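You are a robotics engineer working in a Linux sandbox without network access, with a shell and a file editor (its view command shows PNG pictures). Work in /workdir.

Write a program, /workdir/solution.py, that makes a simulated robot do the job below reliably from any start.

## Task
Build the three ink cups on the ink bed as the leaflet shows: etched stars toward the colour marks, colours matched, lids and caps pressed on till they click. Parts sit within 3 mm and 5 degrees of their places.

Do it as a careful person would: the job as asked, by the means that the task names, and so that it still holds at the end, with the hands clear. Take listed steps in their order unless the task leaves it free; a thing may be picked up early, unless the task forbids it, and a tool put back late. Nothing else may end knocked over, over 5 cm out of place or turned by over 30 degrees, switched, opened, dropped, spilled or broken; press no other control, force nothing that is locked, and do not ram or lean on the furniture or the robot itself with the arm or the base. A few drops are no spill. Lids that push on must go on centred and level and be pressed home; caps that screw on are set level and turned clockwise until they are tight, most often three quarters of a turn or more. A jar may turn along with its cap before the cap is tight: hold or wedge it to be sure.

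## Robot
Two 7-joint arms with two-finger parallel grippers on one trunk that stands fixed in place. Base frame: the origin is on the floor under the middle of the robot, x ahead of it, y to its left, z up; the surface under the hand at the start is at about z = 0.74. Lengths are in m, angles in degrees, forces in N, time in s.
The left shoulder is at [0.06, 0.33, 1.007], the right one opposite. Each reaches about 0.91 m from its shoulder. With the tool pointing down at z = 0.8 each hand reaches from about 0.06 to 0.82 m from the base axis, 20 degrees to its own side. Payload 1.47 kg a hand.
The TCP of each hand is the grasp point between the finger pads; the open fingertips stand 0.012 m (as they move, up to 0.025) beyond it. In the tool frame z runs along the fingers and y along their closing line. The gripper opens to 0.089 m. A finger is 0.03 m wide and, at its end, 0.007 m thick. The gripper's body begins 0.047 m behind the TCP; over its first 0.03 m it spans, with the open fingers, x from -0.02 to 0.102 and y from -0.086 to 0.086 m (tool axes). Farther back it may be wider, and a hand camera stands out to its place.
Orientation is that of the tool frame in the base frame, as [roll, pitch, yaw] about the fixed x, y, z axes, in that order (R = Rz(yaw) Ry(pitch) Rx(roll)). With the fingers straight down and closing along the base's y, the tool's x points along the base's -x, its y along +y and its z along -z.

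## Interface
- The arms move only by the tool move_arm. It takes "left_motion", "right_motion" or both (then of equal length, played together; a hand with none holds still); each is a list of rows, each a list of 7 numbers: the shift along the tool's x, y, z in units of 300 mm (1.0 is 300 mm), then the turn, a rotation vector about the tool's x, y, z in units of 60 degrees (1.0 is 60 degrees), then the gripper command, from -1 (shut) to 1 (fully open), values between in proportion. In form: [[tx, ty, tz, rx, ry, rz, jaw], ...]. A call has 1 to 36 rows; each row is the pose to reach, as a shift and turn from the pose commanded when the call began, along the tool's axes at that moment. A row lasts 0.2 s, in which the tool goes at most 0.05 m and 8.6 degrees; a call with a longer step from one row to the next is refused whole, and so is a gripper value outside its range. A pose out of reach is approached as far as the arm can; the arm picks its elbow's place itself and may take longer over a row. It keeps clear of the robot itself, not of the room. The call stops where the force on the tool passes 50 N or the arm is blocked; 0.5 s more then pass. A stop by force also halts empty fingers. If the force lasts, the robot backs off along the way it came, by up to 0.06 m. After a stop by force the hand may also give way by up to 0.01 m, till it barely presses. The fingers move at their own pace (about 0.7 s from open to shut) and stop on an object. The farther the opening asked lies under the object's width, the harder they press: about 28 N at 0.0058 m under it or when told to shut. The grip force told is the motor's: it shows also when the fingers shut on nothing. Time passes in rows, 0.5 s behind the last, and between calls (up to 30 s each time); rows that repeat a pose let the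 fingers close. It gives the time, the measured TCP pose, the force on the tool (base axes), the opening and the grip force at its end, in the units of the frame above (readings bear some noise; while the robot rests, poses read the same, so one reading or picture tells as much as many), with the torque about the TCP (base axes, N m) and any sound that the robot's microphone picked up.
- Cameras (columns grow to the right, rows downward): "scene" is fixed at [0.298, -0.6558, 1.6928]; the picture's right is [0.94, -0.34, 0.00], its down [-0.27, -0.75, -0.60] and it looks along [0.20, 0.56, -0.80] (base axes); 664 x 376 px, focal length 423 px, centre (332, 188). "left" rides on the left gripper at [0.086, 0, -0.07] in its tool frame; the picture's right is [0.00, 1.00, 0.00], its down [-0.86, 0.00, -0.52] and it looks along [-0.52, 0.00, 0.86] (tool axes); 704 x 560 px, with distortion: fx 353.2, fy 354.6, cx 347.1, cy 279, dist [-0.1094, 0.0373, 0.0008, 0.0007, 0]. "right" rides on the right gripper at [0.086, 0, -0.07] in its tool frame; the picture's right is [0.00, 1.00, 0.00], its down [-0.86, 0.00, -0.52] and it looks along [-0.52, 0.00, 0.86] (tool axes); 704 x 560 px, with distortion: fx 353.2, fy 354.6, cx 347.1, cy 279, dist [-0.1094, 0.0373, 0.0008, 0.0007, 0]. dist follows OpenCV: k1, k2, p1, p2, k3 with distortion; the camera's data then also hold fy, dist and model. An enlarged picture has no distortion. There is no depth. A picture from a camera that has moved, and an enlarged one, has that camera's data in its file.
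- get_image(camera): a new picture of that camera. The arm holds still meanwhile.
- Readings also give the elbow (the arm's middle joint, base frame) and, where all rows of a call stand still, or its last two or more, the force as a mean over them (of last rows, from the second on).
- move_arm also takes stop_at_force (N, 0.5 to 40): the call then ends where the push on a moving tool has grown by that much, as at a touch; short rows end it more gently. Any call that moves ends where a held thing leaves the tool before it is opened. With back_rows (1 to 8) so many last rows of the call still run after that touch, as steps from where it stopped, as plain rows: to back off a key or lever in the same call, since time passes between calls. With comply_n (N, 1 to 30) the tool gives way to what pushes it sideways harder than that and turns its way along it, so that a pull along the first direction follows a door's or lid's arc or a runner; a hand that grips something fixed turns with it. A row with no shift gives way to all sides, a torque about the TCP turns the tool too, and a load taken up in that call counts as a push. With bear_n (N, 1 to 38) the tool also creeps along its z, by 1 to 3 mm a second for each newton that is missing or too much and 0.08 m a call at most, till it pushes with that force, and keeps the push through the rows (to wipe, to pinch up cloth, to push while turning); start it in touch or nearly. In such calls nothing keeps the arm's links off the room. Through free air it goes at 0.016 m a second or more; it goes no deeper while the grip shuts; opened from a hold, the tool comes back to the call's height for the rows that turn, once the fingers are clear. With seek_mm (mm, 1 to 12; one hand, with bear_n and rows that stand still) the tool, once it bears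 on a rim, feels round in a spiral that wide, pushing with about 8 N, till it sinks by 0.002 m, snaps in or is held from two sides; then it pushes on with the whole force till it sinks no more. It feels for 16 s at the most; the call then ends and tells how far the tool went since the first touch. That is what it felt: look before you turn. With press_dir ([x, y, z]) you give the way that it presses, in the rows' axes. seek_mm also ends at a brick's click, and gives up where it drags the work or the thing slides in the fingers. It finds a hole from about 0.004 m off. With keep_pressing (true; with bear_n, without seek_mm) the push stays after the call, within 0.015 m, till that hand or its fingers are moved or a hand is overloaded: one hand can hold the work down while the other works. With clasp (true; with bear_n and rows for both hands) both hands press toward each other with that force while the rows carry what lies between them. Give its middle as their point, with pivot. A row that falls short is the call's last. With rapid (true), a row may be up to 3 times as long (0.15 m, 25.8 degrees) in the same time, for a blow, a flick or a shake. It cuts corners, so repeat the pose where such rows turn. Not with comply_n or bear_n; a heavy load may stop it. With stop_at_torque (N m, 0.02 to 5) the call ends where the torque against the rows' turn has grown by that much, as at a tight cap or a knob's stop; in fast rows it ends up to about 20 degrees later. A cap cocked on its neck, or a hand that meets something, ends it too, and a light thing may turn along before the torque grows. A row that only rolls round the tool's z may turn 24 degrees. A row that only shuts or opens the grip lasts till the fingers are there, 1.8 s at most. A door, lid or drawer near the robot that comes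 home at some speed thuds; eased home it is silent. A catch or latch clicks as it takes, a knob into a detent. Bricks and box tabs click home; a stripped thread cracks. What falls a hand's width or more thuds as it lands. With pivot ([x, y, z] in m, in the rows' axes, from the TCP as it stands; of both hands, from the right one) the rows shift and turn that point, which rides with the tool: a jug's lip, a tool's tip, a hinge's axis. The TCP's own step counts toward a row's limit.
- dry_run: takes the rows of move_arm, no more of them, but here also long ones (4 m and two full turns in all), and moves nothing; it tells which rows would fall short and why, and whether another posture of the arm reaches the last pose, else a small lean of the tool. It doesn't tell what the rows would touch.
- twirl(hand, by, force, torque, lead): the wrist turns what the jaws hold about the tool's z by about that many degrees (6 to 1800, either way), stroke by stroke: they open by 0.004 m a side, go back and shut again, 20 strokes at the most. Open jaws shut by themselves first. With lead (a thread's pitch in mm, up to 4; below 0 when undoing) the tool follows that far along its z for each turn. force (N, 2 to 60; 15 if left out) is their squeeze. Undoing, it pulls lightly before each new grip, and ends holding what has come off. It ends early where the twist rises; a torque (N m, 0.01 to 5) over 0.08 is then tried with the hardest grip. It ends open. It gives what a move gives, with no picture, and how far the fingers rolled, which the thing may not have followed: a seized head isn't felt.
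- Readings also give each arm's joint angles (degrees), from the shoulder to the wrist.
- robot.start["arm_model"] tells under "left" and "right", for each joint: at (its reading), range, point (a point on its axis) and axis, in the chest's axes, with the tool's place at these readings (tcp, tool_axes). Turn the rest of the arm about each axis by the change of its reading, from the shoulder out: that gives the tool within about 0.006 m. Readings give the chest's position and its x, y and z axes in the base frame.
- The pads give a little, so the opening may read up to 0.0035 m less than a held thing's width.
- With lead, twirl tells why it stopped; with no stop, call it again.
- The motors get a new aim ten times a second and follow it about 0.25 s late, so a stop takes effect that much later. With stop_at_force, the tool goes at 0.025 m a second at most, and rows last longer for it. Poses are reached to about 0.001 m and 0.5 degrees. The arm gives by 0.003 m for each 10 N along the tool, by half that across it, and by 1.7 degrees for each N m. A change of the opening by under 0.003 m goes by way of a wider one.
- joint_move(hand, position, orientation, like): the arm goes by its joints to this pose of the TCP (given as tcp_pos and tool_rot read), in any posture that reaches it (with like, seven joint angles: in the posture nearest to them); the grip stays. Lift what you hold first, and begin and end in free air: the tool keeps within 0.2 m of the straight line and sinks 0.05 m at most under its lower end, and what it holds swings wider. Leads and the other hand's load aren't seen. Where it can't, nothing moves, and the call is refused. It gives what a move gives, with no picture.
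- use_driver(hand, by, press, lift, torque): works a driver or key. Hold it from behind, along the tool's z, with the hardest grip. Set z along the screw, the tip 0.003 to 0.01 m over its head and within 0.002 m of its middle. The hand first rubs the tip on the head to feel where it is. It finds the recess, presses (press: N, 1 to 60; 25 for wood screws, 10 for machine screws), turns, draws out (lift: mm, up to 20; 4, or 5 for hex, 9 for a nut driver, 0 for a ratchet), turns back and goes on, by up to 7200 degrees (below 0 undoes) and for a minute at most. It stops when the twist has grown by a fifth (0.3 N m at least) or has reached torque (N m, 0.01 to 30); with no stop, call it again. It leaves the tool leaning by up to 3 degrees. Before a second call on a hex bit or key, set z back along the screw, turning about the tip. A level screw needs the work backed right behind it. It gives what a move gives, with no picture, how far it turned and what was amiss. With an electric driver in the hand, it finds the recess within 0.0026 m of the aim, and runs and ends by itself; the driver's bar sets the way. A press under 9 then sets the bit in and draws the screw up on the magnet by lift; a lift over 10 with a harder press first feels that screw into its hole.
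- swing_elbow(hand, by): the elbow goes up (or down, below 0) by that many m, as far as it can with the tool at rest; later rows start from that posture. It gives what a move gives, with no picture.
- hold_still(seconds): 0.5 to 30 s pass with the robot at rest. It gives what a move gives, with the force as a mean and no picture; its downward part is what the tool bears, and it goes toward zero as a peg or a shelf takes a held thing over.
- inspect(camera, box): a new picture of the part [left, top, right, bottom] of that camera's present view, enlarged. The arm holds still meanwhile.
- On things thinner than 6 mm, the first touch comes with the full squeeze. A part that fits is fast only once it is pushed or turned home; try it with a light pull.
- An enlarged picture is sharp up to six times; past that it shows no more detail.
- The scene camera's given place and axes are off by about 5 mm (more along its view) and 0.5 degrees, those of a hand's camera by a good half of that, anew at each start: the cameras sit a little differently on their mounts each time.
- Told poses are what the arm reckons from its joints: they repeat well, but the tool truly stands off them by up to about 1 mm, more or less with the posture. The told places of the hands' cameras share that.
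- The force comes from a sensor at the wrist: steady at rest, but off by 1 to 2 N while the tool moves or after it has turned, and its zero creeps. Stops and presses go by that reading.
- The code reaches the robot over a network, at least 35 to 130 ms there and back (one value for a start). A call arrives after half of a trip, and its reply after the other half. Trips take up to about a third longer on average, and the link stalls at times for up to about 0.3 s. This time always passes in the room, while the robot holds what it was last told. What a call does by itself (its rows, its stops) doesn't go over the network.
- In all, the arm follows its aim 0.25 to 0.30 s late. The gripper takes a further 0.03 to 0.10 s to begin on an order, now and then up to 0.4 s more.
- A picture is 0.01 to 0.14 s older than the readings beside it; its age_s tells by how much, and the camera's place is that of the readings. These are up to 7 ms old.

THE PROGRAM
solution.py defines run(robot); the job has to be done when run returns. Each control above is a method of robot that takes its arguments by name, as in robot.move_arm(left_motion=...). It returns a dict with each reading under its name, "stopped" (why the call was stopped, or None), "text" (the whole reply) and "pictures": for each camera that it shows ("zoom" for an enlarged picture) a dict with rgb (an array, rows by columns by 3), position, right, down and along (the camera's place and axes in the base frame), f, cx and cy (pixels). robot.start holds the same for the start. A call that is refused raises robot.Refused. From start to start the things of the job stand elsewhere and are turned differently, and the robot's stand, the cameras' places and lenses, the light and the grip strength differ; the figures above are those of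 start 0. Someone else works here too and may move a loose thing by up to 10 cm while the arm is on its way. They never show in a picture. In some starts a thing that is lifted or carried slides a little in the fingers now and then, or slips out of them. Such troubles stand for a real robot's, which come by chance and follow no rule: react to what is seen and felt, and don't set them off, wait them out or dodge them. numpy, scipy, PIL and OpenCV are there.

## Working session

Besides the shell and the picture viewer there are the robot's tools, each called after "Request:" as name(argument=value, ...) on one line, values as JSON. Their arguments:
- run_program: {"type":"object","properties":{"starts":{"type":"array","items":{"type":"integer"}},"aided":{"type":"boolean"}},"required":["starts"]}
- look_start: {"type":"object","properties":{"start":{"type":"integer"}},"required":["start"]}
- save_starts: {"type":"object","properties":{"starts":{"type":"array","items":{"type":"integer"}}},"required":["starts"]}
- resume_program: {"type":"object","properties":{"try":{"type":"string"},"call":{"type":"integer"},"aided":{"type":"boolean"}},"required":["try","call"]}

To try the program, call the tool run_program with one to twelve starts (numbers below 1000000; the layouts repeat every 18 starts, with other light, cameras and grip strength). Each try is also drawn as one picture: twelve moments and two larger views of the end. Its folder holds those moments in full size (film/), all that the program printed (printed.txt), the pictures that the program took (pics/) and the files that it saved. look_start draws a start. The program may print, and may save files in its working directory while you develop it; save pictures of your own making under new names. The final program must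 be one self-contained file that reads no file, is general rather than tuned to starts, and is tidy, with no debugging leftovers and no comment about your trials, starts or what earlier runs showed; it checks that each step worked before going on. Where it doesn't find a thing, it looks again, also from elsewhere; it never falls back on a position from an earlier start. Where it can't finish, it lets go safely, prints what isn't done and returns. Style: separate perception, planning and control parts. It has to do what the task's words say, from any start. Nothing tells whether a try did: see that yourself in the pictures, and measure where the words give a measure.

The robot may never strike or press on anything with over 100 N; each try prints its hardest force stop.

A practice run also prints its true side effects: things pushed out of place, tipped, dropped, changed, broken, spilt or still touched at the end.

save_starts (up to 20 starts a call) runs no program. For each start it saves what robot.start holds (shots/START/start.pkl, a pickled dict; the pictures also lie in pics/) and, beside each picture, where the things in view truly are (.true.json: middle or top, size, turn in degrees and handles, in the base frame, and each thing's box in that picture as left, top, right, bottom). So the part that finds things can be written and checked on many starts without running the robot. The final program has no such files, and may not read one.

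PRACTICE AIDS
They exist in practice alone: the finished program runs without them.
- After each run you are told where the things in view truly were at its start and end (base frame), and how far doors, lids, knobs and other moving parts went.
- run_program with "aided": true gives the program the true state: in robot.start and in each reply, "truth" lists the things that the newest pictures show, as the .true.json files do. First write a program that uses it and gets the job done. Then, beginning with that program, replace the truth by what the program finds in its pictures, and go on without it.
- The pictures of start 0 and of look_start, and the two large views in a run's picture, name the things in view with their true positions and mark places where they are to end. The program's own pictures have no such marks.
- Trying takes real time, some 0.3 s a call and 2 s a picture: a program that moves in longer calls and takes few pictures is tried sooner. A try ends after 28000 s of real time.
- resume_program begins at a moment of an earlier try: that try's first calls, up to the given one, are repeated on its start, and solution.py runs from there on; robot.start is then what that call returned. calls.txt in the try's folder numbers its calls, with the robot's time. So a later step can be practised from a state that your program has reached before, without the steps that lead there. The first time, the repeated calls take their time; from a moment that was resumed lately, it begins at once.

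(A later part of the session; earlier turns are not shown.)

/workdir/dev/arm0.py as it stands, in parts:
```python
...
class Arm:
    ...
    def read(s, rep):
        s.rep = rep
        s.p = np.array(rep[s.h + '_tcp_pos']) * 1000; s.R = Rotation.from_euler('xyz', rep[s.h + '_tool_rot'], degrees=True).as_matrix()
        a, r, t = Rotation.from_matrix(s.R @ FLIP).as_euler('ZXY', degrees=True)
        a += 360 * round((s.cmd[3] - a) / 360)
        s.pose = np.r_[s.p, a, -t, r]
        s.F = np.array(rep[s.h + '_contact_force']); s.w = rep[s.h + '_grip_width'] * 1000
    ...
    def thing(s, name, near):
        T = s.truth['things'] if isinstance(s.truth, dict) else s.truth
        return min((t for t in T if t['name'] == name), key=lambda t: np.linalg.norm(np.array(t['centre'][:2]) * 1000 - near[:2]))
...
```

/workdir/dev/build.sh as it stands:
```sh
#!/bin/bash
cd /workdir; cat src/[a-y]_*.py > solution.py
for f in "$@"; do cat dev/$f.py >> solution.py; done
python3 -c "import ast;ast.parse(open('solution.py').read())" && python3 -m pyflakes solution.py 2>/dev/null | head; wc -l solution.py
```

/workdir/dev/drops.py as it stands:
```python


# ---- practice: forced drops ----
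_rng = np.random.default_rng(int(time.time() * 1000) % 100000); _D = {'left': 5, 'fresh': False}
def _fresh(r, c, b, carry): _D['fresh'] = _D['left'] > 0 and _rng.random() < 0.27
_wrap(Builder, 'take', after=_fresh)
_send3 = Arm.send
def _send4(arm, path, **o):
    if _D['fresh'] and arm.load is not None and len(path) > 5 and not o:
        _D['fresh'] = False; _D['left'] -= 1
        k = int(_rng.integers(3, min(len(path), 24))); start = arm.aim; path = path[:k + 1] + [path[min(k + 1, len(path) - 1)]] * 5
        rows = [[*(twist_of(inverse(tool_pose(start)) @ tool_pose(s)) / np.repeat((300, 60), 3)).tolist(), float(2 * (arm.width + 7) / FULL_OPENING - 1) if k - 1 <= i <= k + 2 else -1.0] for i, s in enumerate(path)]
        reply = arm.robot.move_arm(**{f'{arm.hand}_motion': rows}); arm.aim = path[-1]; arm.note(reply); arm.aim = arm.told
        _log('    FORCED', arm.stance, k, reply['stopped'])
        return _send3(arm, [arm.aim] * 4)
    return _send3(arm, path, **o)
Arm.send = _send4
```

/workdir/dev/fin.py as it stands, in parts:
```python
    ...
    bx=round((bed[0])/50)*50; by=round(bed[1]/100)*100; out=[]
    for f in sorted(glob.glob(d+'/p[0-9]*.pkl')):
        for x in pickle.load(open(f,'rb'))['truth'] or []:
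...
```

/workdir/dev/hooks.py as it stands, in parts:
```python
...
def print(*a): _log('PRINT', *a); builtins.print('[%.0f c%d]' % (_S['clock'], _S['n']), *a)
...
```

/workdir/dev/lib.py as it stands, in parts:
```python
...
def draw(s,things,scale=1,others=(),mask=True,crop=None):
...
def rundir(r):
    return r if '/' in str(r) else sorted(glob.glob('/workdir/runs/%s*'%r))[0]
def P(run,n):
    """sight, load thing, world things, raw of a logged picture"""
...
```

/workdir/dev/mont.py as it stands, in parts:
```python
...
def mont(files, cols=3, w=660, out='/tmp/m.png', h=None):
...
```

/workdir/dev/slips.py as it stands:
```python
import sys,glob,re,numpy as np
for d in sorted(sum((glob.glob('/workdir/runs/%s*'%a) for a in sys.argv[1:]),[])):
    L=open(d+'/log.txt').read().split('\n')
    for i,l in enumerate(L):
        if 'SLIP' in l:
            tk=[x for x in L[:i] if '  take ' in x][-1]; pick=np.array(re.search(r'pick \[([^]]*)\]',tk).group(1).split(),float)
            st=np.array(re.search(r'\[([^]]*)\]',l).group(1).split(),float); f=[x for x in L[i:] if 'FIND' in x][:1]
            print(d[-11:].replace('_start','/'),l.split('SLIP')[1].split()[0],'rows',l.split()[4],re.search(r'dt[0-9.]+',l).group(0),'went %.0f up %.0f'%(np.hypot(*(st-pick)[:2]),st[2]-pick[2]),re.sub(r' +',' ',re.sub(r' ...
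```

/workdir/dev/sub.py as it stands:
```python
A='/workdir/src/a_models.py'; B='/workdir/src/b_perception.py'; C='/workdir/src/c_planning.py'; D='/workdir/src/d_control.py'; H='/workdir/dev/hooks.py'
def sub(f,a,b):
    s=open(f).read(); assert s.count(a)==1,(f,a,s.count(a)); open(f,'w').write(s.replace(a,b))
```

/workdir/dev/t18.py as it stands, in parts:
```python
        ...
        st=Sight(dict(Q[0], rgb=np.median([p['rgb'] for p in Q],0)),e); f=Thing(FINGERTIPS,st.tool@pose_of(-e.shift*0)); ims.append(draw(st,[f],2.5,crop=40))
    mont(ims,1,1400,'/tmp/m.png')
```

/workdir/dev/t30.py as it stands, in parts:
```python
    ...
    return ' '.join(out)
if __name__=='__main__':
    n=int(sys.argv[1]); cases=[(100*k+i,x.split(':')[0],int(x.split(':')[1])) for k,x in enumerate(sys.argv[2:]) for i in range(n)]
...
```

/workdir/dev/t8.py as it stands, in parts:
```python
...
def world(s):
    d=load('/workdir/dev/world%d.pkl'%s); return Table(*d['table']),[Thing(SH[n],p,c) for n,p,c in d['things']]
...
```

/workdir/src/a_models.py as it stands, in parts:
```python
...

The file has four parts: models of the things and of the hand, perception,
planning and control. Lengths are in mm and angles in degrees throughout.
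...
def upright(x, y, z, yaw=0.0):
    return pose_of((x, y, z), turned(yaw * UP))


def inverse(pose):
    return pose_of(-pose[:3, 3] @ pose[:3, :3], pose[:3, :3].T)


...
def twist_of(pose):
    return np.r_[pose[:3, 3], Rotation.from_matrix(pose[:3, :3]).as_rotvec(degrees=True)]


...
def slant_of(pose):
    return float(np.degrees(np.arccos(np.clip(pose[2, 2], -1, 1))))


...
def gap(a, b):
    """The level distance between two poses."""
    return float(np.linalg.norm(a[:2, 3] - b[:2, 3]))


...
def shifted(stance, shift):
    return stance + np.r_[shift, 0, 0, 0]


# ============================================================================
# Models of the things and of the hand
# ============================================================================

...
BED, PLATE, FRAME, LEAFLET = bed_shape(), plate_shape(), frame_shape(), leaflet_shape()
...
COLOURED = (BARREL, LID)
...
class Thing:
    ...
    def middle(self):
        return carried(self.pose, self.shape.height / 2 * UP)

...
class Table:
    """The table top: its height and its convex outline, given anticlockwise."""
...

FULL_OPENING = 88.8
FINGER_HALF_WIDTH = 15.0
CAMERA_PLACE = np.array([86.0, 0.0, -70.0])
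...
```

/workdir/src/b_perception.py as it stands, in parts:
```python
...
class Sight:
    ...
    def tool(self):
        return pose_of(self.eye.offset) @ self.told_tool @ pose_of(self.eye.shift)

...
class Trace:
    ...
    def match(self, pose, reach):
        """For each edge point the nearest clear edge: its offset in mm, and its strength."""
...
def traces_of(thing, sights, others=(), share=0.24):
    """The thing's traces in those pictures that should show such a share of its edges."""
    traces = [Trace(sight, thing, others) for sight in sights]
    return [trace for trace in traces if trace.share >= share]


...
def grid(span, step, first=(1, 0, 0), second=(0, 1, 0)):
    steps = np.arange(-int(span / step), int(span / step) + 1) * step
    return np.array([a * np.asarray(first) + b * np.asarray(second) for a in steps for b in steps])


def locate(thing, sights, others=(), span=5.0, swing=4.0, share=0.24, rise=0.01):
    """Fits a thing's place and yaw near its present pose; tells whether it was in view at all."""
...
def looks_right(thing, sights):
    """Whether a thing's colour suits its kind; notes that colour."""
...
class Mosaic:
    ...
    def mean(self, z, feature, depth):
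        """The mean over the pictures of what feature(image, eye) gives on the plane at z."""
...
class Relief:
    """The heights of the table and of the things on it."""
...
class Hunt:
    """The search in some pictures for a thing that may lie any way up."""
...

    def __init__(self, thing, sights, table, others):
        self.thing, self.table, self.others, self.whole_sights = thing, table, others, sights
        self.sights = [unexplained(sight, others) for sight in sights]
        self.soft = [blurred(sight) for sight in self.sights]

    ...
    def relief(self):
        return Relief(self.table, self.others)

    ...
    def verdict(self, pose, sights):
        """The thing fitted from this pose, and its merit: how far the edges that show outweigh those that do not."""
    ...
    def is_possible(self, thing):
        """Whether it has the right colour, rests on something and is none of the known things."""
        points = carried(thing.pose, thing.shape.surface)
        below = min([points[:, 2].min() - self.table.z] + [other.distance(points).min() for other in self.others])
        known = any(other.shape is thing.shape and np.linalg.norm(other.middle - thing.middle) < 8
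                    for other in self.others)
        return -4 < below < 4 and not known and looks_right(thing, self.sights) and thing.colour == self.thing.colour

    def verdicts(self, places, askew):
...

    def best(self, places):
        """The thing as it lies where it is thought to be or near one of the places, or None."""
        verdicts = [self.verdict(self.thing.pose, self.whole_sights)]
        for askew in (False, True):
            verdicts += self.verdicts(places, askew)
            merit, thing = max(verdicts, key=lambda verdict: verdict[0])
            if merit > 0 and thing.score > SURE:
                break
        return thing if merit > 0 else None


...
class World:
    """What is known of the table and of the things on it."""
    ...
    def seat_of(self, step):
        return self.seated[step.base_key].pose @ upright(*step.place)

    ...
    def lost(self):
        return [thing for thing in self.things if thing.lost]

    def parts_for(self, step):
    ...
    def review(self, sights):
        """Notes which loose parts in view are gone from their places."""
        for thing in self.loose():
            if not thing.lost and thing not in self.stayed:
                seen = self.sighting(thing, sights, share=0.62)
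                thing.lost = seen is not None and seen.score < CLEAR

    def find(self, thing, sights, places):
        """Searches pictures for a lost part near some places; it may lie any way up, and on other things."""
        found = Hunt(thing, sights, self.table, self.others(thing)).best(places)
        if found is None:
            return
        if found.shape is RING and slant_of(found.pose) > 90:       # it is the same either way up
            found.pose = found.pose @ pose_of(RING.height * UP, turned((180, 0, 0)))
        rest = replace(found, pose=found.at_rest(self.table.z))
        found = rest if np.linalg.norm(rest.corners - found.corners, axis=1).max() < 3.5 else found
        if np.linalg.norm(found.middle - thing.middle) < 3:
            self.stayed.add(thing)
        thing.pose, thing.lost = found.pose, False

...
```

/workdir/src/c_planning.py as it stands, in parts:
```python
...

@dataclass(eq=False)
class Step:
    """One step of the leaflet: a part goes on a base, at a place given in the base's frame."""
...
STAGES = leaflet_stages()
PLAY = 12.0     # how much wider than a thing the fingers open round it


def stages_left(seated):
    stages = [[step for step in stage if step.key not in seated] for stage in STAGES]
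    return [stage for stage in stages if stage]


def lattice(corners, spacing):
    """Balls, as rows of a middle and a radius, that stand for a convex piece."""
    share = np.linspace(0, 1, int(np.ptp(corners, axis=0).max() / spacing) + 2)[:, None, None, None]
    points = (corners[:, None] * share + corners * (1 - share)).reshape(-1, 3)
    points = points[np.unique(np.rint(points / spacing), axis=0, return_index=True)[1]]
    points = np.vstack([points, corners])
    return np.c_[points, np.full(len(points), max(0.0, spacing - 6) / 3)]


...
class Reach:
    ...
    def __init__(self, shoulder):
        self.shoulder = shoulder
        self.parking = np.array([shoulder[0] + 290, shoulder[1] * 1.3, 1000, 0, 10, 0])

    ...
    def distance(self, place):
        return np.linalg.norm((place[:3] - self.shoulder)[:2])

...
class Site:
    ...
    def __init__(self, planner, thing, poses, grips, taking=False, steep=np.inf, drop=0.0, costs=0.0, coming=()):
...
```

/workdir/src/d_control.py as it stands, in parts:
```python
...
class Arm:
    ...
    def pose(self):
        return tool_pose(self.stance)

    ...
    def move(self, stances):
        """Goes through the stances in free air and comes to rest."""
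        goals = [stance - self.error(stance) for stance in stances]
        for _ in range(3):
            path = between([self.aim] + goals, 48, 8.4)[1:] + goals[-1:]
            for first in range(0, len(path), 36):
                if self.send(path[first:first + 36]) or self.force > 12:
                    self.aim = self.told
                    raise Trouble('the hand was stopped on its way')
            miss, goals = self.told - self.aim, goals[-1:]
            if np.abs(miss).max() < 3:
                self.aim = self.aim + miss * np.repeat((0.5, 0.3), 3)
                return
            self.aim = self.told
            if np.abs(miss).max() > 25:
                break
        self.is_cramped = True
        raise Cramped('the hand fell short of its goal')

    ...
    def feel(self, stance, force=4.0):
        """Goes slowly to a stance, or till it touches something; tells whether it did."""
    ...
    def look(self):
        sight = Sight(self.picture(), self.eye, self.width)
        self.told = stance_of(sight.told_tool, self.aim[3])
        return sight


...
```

```bash
cd /workdir/dev; cp -r ../src /tmp/src_027; cat > /tmp/e.py <<'EOF'
from sub import *
# move the leaflet's steps to the models
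c=open(C).read()
i=c.index('@dataclass(eq=False)\nclass Step:'); j=c.index('def lattice(')
block=c[i:j]; play="PLAY = 12.0     # how much wider than a thing the fingers open round it\n"
block=block.replace(play,'')
open(C,'w').write(c[:i]+play+'\n\n'+c[j:])
sub(A,'FULL_OPENING = 88.8\n',block+'FULL_OPENING = 88.8\n')
sub(A,'# Models of the things and of the hand\n','# Models of the things, of the leaflet\'s steps and of the hand\n')
sub(A,'The file has four parts: models of the things and of the hand, perception,','The file has four parts: models of the things, the steps and the hand, perception,')

sub(B,'''    def __init__(self, thing, sights, table, others):
        self.thing, self.table, self.others, self.whole_sights = thing, table, others, sights
''','''    def __init__(self, thing, sights, table, others, unseen):
        self.thing, self.table, self.others, self.whole_sights = thing, table, others, sights
        self.unseen = unseen            # things that may lie hidden under it
''')
sub(B,'return Relief(self.table, self.others)','return Relief(self.table, self.others + self.unseen)')
sub(B,'''        known = any(other.shape is thing.shape and np.linalg.norm(other.middle - thing.middle) < 8
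                    for other in self.others)
        return -4 < below < 4 and not known and looks_right(thing, self.sights) and thing.colour == self.thing.colour
''','''        rests = below < 4 or any(other.distance(points).min() < 4 for other in self.unseen)
        known = any(other.shape is thing.shape and np.linalg.norm(other.middle - thing.middle) < 8
                    for other in self.others)
        return (below > -4 and rests and not known
                and looks_right(thing, self.sights) and thing.colour == self.thing.colour)
''')
sub(B,'''    def best(self, places):
        """The thing as it lies where it is thought to be or near one of the places, or None."""
        verdicts = [self.verdict(self.thing.pose, self.whole_sights)]
''','''    def best(self, places, seats):
        """The thing as it lies where it is thought to be, in one of the seats or near one of the places, or None."""
        verdicts = [self.verdict(self.thing.pose, self.whole_sights)]
        verdicts += [self.verdict(seat, self.sights) for seat in seats]
''')
sub(B,'''    def find(self, thing, sights, places):
        """Searches pictures for a lost part near some places; it may lie any way up, and on other things."""
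        found = Hunt(thing, sights, self.table, self.others(thing)).best(places)
        if found is None:
            return
''','''    def open_seats(self, shape):
        """The poses of a part that has fallen into a seat of its kind, or onto the rim of one."""
        steps = [step for stage in stages_left(self.seated) for step in stage
                 if step.shape is shape and step.base_key in self.seated]
        return [self.seat_of(step) @ upright(0, 0, rise, yaw)
                for step in steps for rise in (0, step.catch) for yaw in ([0] if shape.is_round else [0, 180])]

    def find(self, thing, sights, places):
        """Searches pictures for a lost part near some places; it may lie any way up, and on or under other things."""
        others, unseen = self.others(thing), [other for other in self.lost() if other is not thing]
        found = Hunt(thing, sights, self.table, others, unseen).best(places, self.open_seats(thing.shape))
        if found is None:
            if any(not other.built and other.distance(thing.corners).min() < 8 for other in others):
                thing.lost = False
                self.stayed.add(thing)
            return
''')
sub(B,'''        return [thing for thing in self.things if thing.lost]
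''','''        """The things whose places are in doubt, the topmost first."""
        return sorted((thing for thing in self.things if thing.lost), key=lambda thing: -thing.middle[2])
''')
sub(D,'''        for _ in range(3):
            drift = self.world.drift(lid, arm.look(), arm.held)
            if np.linalg.norm(drift) < 1.0 or arm.feel(shifted(arm.stance, -drift)):
                break
''','''        goal = arm.stance
        for _ in range(4):
            drift = self.world.drift(lid, arm.look(), arm.held)
            goal = shifted(goal, -0.8 * drift)
            if np.linalg.norm(drift) < 1.1 or arm.feel(goal):
                break
''')
EOF
PYTHONPATH=. python3 /tmp/e.py; ./build.sh hooks drops; cat > t32.py <<'EOF'
# t32.py run first last : redo a near search on logged pictures
from lib import *
np.set_printoptions(suppress=True,precision=1,linewidth=200)
def world_at(run,n):
    s,load,things,d=P(run,n); w=World.__new__(World); w.table=Table(*d['table']); w.things=things; w.bed=things[0]; w.stayed=set(); w.marks=['red','blue','yellow']
    w.seated={(BED,None):w.bed}
    for stage in STAGES:
        for st in stage:
            if st.base_key in w.seated:
                for t in things:
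                    if t.built and t.shape is st.shape and gap(t.pose,w.seat_of(st))<5: w.seated[st.key]=t
    return w,d
if __name__=='__main__':
    run,a,b=sys.argv[1],int(sys.argv[2]),int(sys.argv[3])
    w,d=world_at(run,b); sights=[P(run,n)[0] for n in range(a,b+1)]
    w.review(sights); best=Hunt.best
    def hb(h,*a):
        r=best(h,*a); print('   score',r and round(r.score,2)); return r
    Hunt.best=hb
    for t in w.lost():
        t0=time.time(); w.find(t,sights,t.middle+grid(2*Hunt.TILE,2*Hunt.TILE)); print(run,t,'lost' if t.lost else (t.middle,round(slant_of(t.pose))),'%.0fs'%(time.time()-t0))
EOF
export OMP_NUM_THREADS=1; (python3 t32.py 027_start19 54 56; python3 t32.py 027_start24 23 25) > /tmp/o1 2>&1 & python3 t32.py 027_start20 72 74; python3 t32.py 027_start25 59 61; wait; cat /tmp/o1
```

```text
2332 solution.py
   score None
027_start20 core lost 37s
   score None
027_start25 yellow barrel lost 51s
   score None
027_start19 core lost 37s
   score 0.69
027_start24 plate (array([444.2, 335.6, 755.7]), 12) 30s
   score None
027_start24 ring (array([427.7, 307.1, 746.1]), 0) 14s
```

```bash
cd /workdir/dev; cat > t33.py <<'EOF'
from t32 import *
ims=[]
for run,a,b in (('027_start19',54,56),('027_start20',72,74),('027_start25',59,61)):
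    w,d=world_at(run,b); sights=[P(run,n)[0] for n in range(a,b+1)]; t=w.lost()[0]; h=Hunt(t,sights,w.table,w.others(t),[])
    for seat in w.open_seats(t.shape):
        if gap(seat,t.pose)<30:
            for ss in (h.sights,sights):
                print(run,[round(tr.share,2) for tr in traces_of(replace(t,pose=seat),ss,h.others,0)],end=' ')
                m,x=h.verdict(seat,ss); print('%.1f %.2f'%(m,x.score),h.is_possible(x),twist_of(inverse(seat)@x.pose),x.colour)
    x=replace(t,pose=[s for s in w.open_seats(t.shape) if gap(s,t.pose)<30][0]); locate(x,sights,h.others,share=0.1); print(x.score)
    ims+=[cv2.resize(draw(s,[x],2,h.others,False,40),(330,330)) for s in sights]
mont(ims,3,330,'/tmp/m.png')
EOF
python3 t33.py
```

```text
027_start19 [np.float64(1.0), np.float64(0.95), np.float64(0.94)] -60.5 0.16 True [ 0.1  1.7  1.8  0.8 -0.7  0. ] None
027_start19 [np.float64(1.0), np.float64(0.95), np.float64(0.94)] 85.1 0.87 True [-0.2  1.7  1.8  0.7 -0.2  0. ] None
027_start19 [np.float64(1.0), np.float64(0.95), np.float64(0.94)] -60.6 0.16 True [ 0.2  1.7 -4.7  0.7 -0.7 -0. ] None
027_start19 [np.float64(1.0), np.float64(0.95), np.float64(0.94)] 85.0 0.87 True [-0.2  1.7 -4.7  0.7 -0.2  0. ] None
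0.780515809305824
027_start20 [np.float64(0.97), np.float64(0.96), np.float64(0.96)] -59.6 0.16 True [-0.5  2.2  2.4  1.7  0.4  0. ] None
027_start20 [np.float64(0.97), np.float64(0.96), np.float64(0.96)] 66.6 0.79 True [ 1.4  0.9  2.4  0.2 -1.4 -0. ] None
027_start20 [np.float64(0.96), np.float64(0.96), np.float64(0.95)] -60.8 0.16 True [-0.4  2.1 -4.2  1.6  0.3  0. ] None
027_start20 [np.float64(0.96), np.float64(0.96), np.float64(0.95)] 69.7 0.79 True [ 1.6  1.1 -3.7  0.4 -1.6 -0. ] None
0.7531794071449527
027_start25 [np.float64(1.0), np.float64(1.0), np.float64(1.0)] -9.8 0.41 True [ 0.3  1.4  1.   0.1 -0.5 -0. ] yellow
027_start25 [np.float64(1.0), np.float64(1.0), np.float64(1.0)] 174.8 0.78 True [ 0.3  1.4  0.7  0.3 -0.6  0. ] yellow
027_start25 [np.float64(1.0), np.float64(1.0), np.float64(1.0)] -7.7 0.42 True [ 0.3  1.4 -6.1  0.1 -0.5 -0. ] yellow
027_start25 [np.float64(1.0), np.float64(1.0), np.float64(1.0)] 175.7 0.78 True [ 0.3  1.5 -6.3  0.3 -0.6  0. ] yellow
0.7599072742901929
```

View /tmp/m.png

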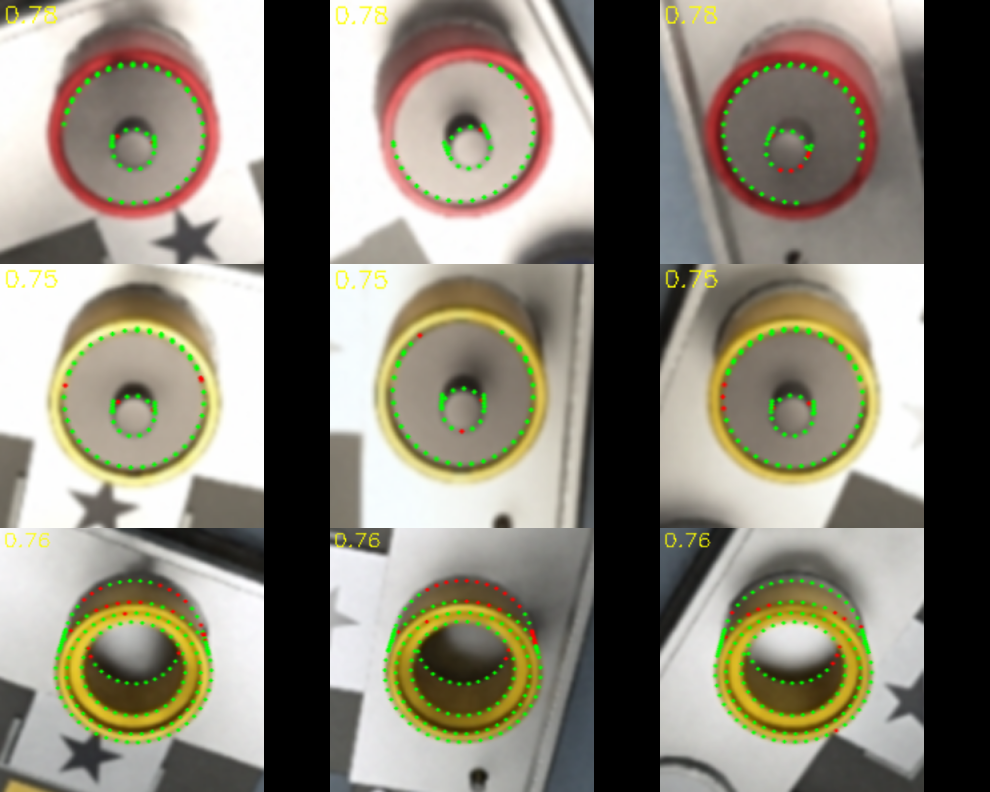

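```bash
cd /workdir/dev; cat > t34.py <<'EOF'
from t32 import *
from multiprocessing import Pool
import collections
def own(h,x):
    tr=traces_of(x,h.sights,h.others,0.35)
    return sum(t.match(x.pose,0.5)[3].sum() for t in tr)/max(1,sum(len(t.edges) for t in tr))
def job(run):
    out=[]
    for n in range(19,len(glob.glob(rundir(run)+'/p[0-9]*.pkl'))):
        s,load,things,d=P(run,n)
        if load or not things or s.tool[2,3]<840 or abs(s.tool[0,3]-things[0].pose[0,3])>60 or abs(s.tool[1,3]-things[0].pose[1,3])>110: continue
        w,d=world_at(run,n); lost=w.lost()
        if len(lost)!=1 or not stages_left(w.seated): continue
        t=lost[0]; steps=stages_left(w.seated)[0]
        if t.shape is not steps[0].shape or not any(np.abs(w.seat_of(st)-t.pose).max()<3 for st in steps): continue
        for st in steps:
            seat=w.seat_of(st); pos=gap(seat,t.pose)<5
            if not pos: t.lost=False
            x=replace(t,colour=w.marks[st.station] if t.shape in COLOURED else None,pose=seat)
            h=Hunt(x,[s],w.table,[o for o in w.things if not (pos and o is t)],[]); m,y=h.verdict(seat,[s])
            if y.score<1: out.append((t.shape.name,pos,y.score,own(h,y),m))
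    return out
R=collections.defaultdict(list)
for o in Pool(2).imap(job,['026_start%d'%k for k in (7,9,10,11,12,14,15)]):
    for n,p,*v in o: R[n,p].append(v)
np.set_printoptions(precision=2)
for k in sorted(R):
    v=np.array(R[k]); print(k,len(v),'score',np.percentile(v[:,0],[0,50,100]),'own',np.percentile(v[:,1],[0,50,100]),'merit>0',(v[:,2]>0).sum())
EOF
OMP_NUM_THREADS=1 python3 t34.py
```

```text
('barrel', False) 20 score [0.1  0.24 0.44] own [0.   0.06 0.1 ] merit>0 0
('barrel', True) 21 score [0.67 0.77 0.83] own [0.41 0.49 0.58] merit>0 21
('cap', False) 21 score [0.1  0.22 0.29] own [0.01 0.1  0.18] merit>0 0
('cap', True) 14 score [0.84 0.86 0.91] own [0.53 0.6  0.68] merit>0 14
('core', False) 21 score [0.25 0.47 0.63] own [0.   0.05 0.34] merit>0 0
('core', True) 21 score [0.6  0.74 0.89] own [0.15 0.25 0.52] merit>0 20
('frame', True) 7 score [0.64 0.74 0.78] own [0.53 0.64 0.66] merit>0 7
('lid', False) 21 score [0.11 0.26 0.53] own [0.   0.   0.05] merit>0 0
('lid', True) 21 score [0.41 0.72 0.78] own [0.31 0.45 0.48] merit>0 18
('plate', False) 21 score [0.26 0.32 0.47] own [0.   0.04 0.08] merit>0 0
('plate', True) 21 score [0.87 0.91 0.95] own [0.6  0.65 0.67] merit>0 21
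('ring', False) 21 score [0.16 0.3  0.42] own [0.   0.07 0.12] merit>0 0
('ring', True) 21 score [0.4  0.74 0.9 ] own [0.21 0.49 0.63] merit>0 19
```

```bash
cd /workdir/dev; cat > /tmp/e.py <<'EOF'
from sub import *
sub(B,'''        verdicts = [self.verdict(self.thing.pose, self.whole_sights)]
        verdicts += [self.verdict(seat, self.sights) for seat in seats]
''','''        verdicts = [self.verdict(pose, self.whole_sights) for pose in [self.thing.pose] + seats]
''')
sub(B,'''        """Whether it has the right colour, rests on something and is none of the known things."""
''','''        """Whether it rests on something, has the right colour and shows edges that no known thing accounts for."""
''')
sub(B,'''        return (below > -4 and rests and not known
                and looks_right(thing, self.sights) and thing.colour == self.thing.colour)
''','''        own = [trace.match(thing.pose, 0.5)[3] for trace in traces_of(thing, self.sights, self.others)]
        return (below > -4 and rests and not known and bool(own) and np.hstack(own).mean() > 0.11
                and looks_right(thing, self.sights) and thing.colour == self.thing.colour)
''')
EOF
PYTHONPATH=. python3 /tmp/e.py; ./build.sh hooks drops; export OMP_NUM_THREADS=1; (python3 t32.py 027_start19 54 56; python3 t32.py 027_start24 23 25) > /tmp/o1 2>&1 & python3 t32.py 027_start20 72 74; python3 t32.py 027_start25 59 61; wait; cat /tmp/o1; python3 slips.py 027 | cut -c1-150 | sed 's/rows.*up//' 
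```

```text
2332 solution.py
   score 0.79
027_start20 core (array([ 670.5, -187.7,  802.7]), 2) 7s
   score 0.78
027_start25 yellow barrel (array([670.5, -86.5, 793.2]), 1) 9s
   score 0.87
027_start19 core (array([719.1,  89.9, 801.7]), 1) 7s
   score 0.69
027_start24 plate (array([444.2, 335.6, 755.7]), 12) 29s
   score None
027_start24 ring (array([427.7, 307.1, 746.1]), 0) 14s
027/18 plate  28  [494.8 -19.3 772.3] at [475.1 21.9 744. ] slant 0 score 0.85 
027/18 plate  102  [649.6 -88.1 845.8] at [648.3 -86.6 763.1] slant 1 score 0.60 
027/18 plate  33  [523.9 -24. 795.8] at [561.3 -49.4 756.6] slant 14 score 0.72 
027/18 plate  24  [470.6 1.9 779.7] at [520.4 -25.2 752. ] slant 9 score 0.83 
027/18 barrel  58  [637.1 60.6 817.9] at [593. 119.5 779.6] slant 18 score 0.62 
027/19 core  119  [709.8 92.2 885.3] LOST 
027/20 ring  112  [659.3 -97.7 856.4] at [ 658.4 -101.4 774.5] slant 9 score 0.48 
027/20 core  119  [ 669.7 -188.5 885. ] LOST 
027/21 plate  28  [468.2 275.6 772.7] at [478.3 342.3 744.9] slant 0 score 0.76 
027/21 plate  31  [458.4 145.5 776.1] at [466.3 207.1 744.9] slant 0 score 0.74 
027/21 plate  18  [526.6 393.3 762.7] at [548.5 448. 744.9] slant 0 score 0.76 
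027/21 plate  101  [661.5 187.9 846. ] at [664.5 186.6 763.2] slant 1 score 0.76 
027/21 plate  12  [499.8 97.3 775.7] at [508.7 143.7 744.9] slant 0 score 0.79 
027/22 plate  80  [ 649.2 -188.8 823.9] at [ 630.2 -163.4 763.4] slant 1 score 0.69 
027/22 plate  56  [650.7 -12.1 799.9] at [599.6 21.1 763.5] slant 172 score 0.71 
027/22 ring  32  [628.6 116.8 777.2] at [620.8 164.6 745.5] slant 0 score 0.82 
027/22 ring  46  [ 659.2 -100.3 790.8] at [649.8 -33.9 775.1] slant 1 score 0.60 
027/22 barrel  95  [ 646.5 -167.5 855.9] at [ 660.8 -147.5 795.1] slant 15 score 0.53 
027/23 lid  154  [ 669.8 -100.3 908. ] LOST 
027/24 plate  30  [427.7 307.1 746.1] LOST 
027/25 ring  46  [596.2 -27.9 790.9] at [545.7 10.2 745.6] slant 0 score 0.79 
027/25 ring  111  [670.3 -88. 856.3] at [667.3 -88.6 775.8] slant 6 score 0.44 
027/25 ring  -16  [479.8 -79.8 760.5] at [501.5 -83.4 745.6] slant 0 score 0.77 
027/25 barrel  117  [670.5 -87.4 877.2] LOST 
```

```bash
cd /workdir/dev; sed -i "s/_D = {'left': 5/_D = {'left': 6/; s/_rng.random() < 0.27/_rng.random() < {PLATE: 0.05, FRAME: 0.5, RING: 0.12}.get(carry.thing.shape, 0.3)/" drops.py; ./build.sh hooks drops
```

```text
2332 solution.py
```

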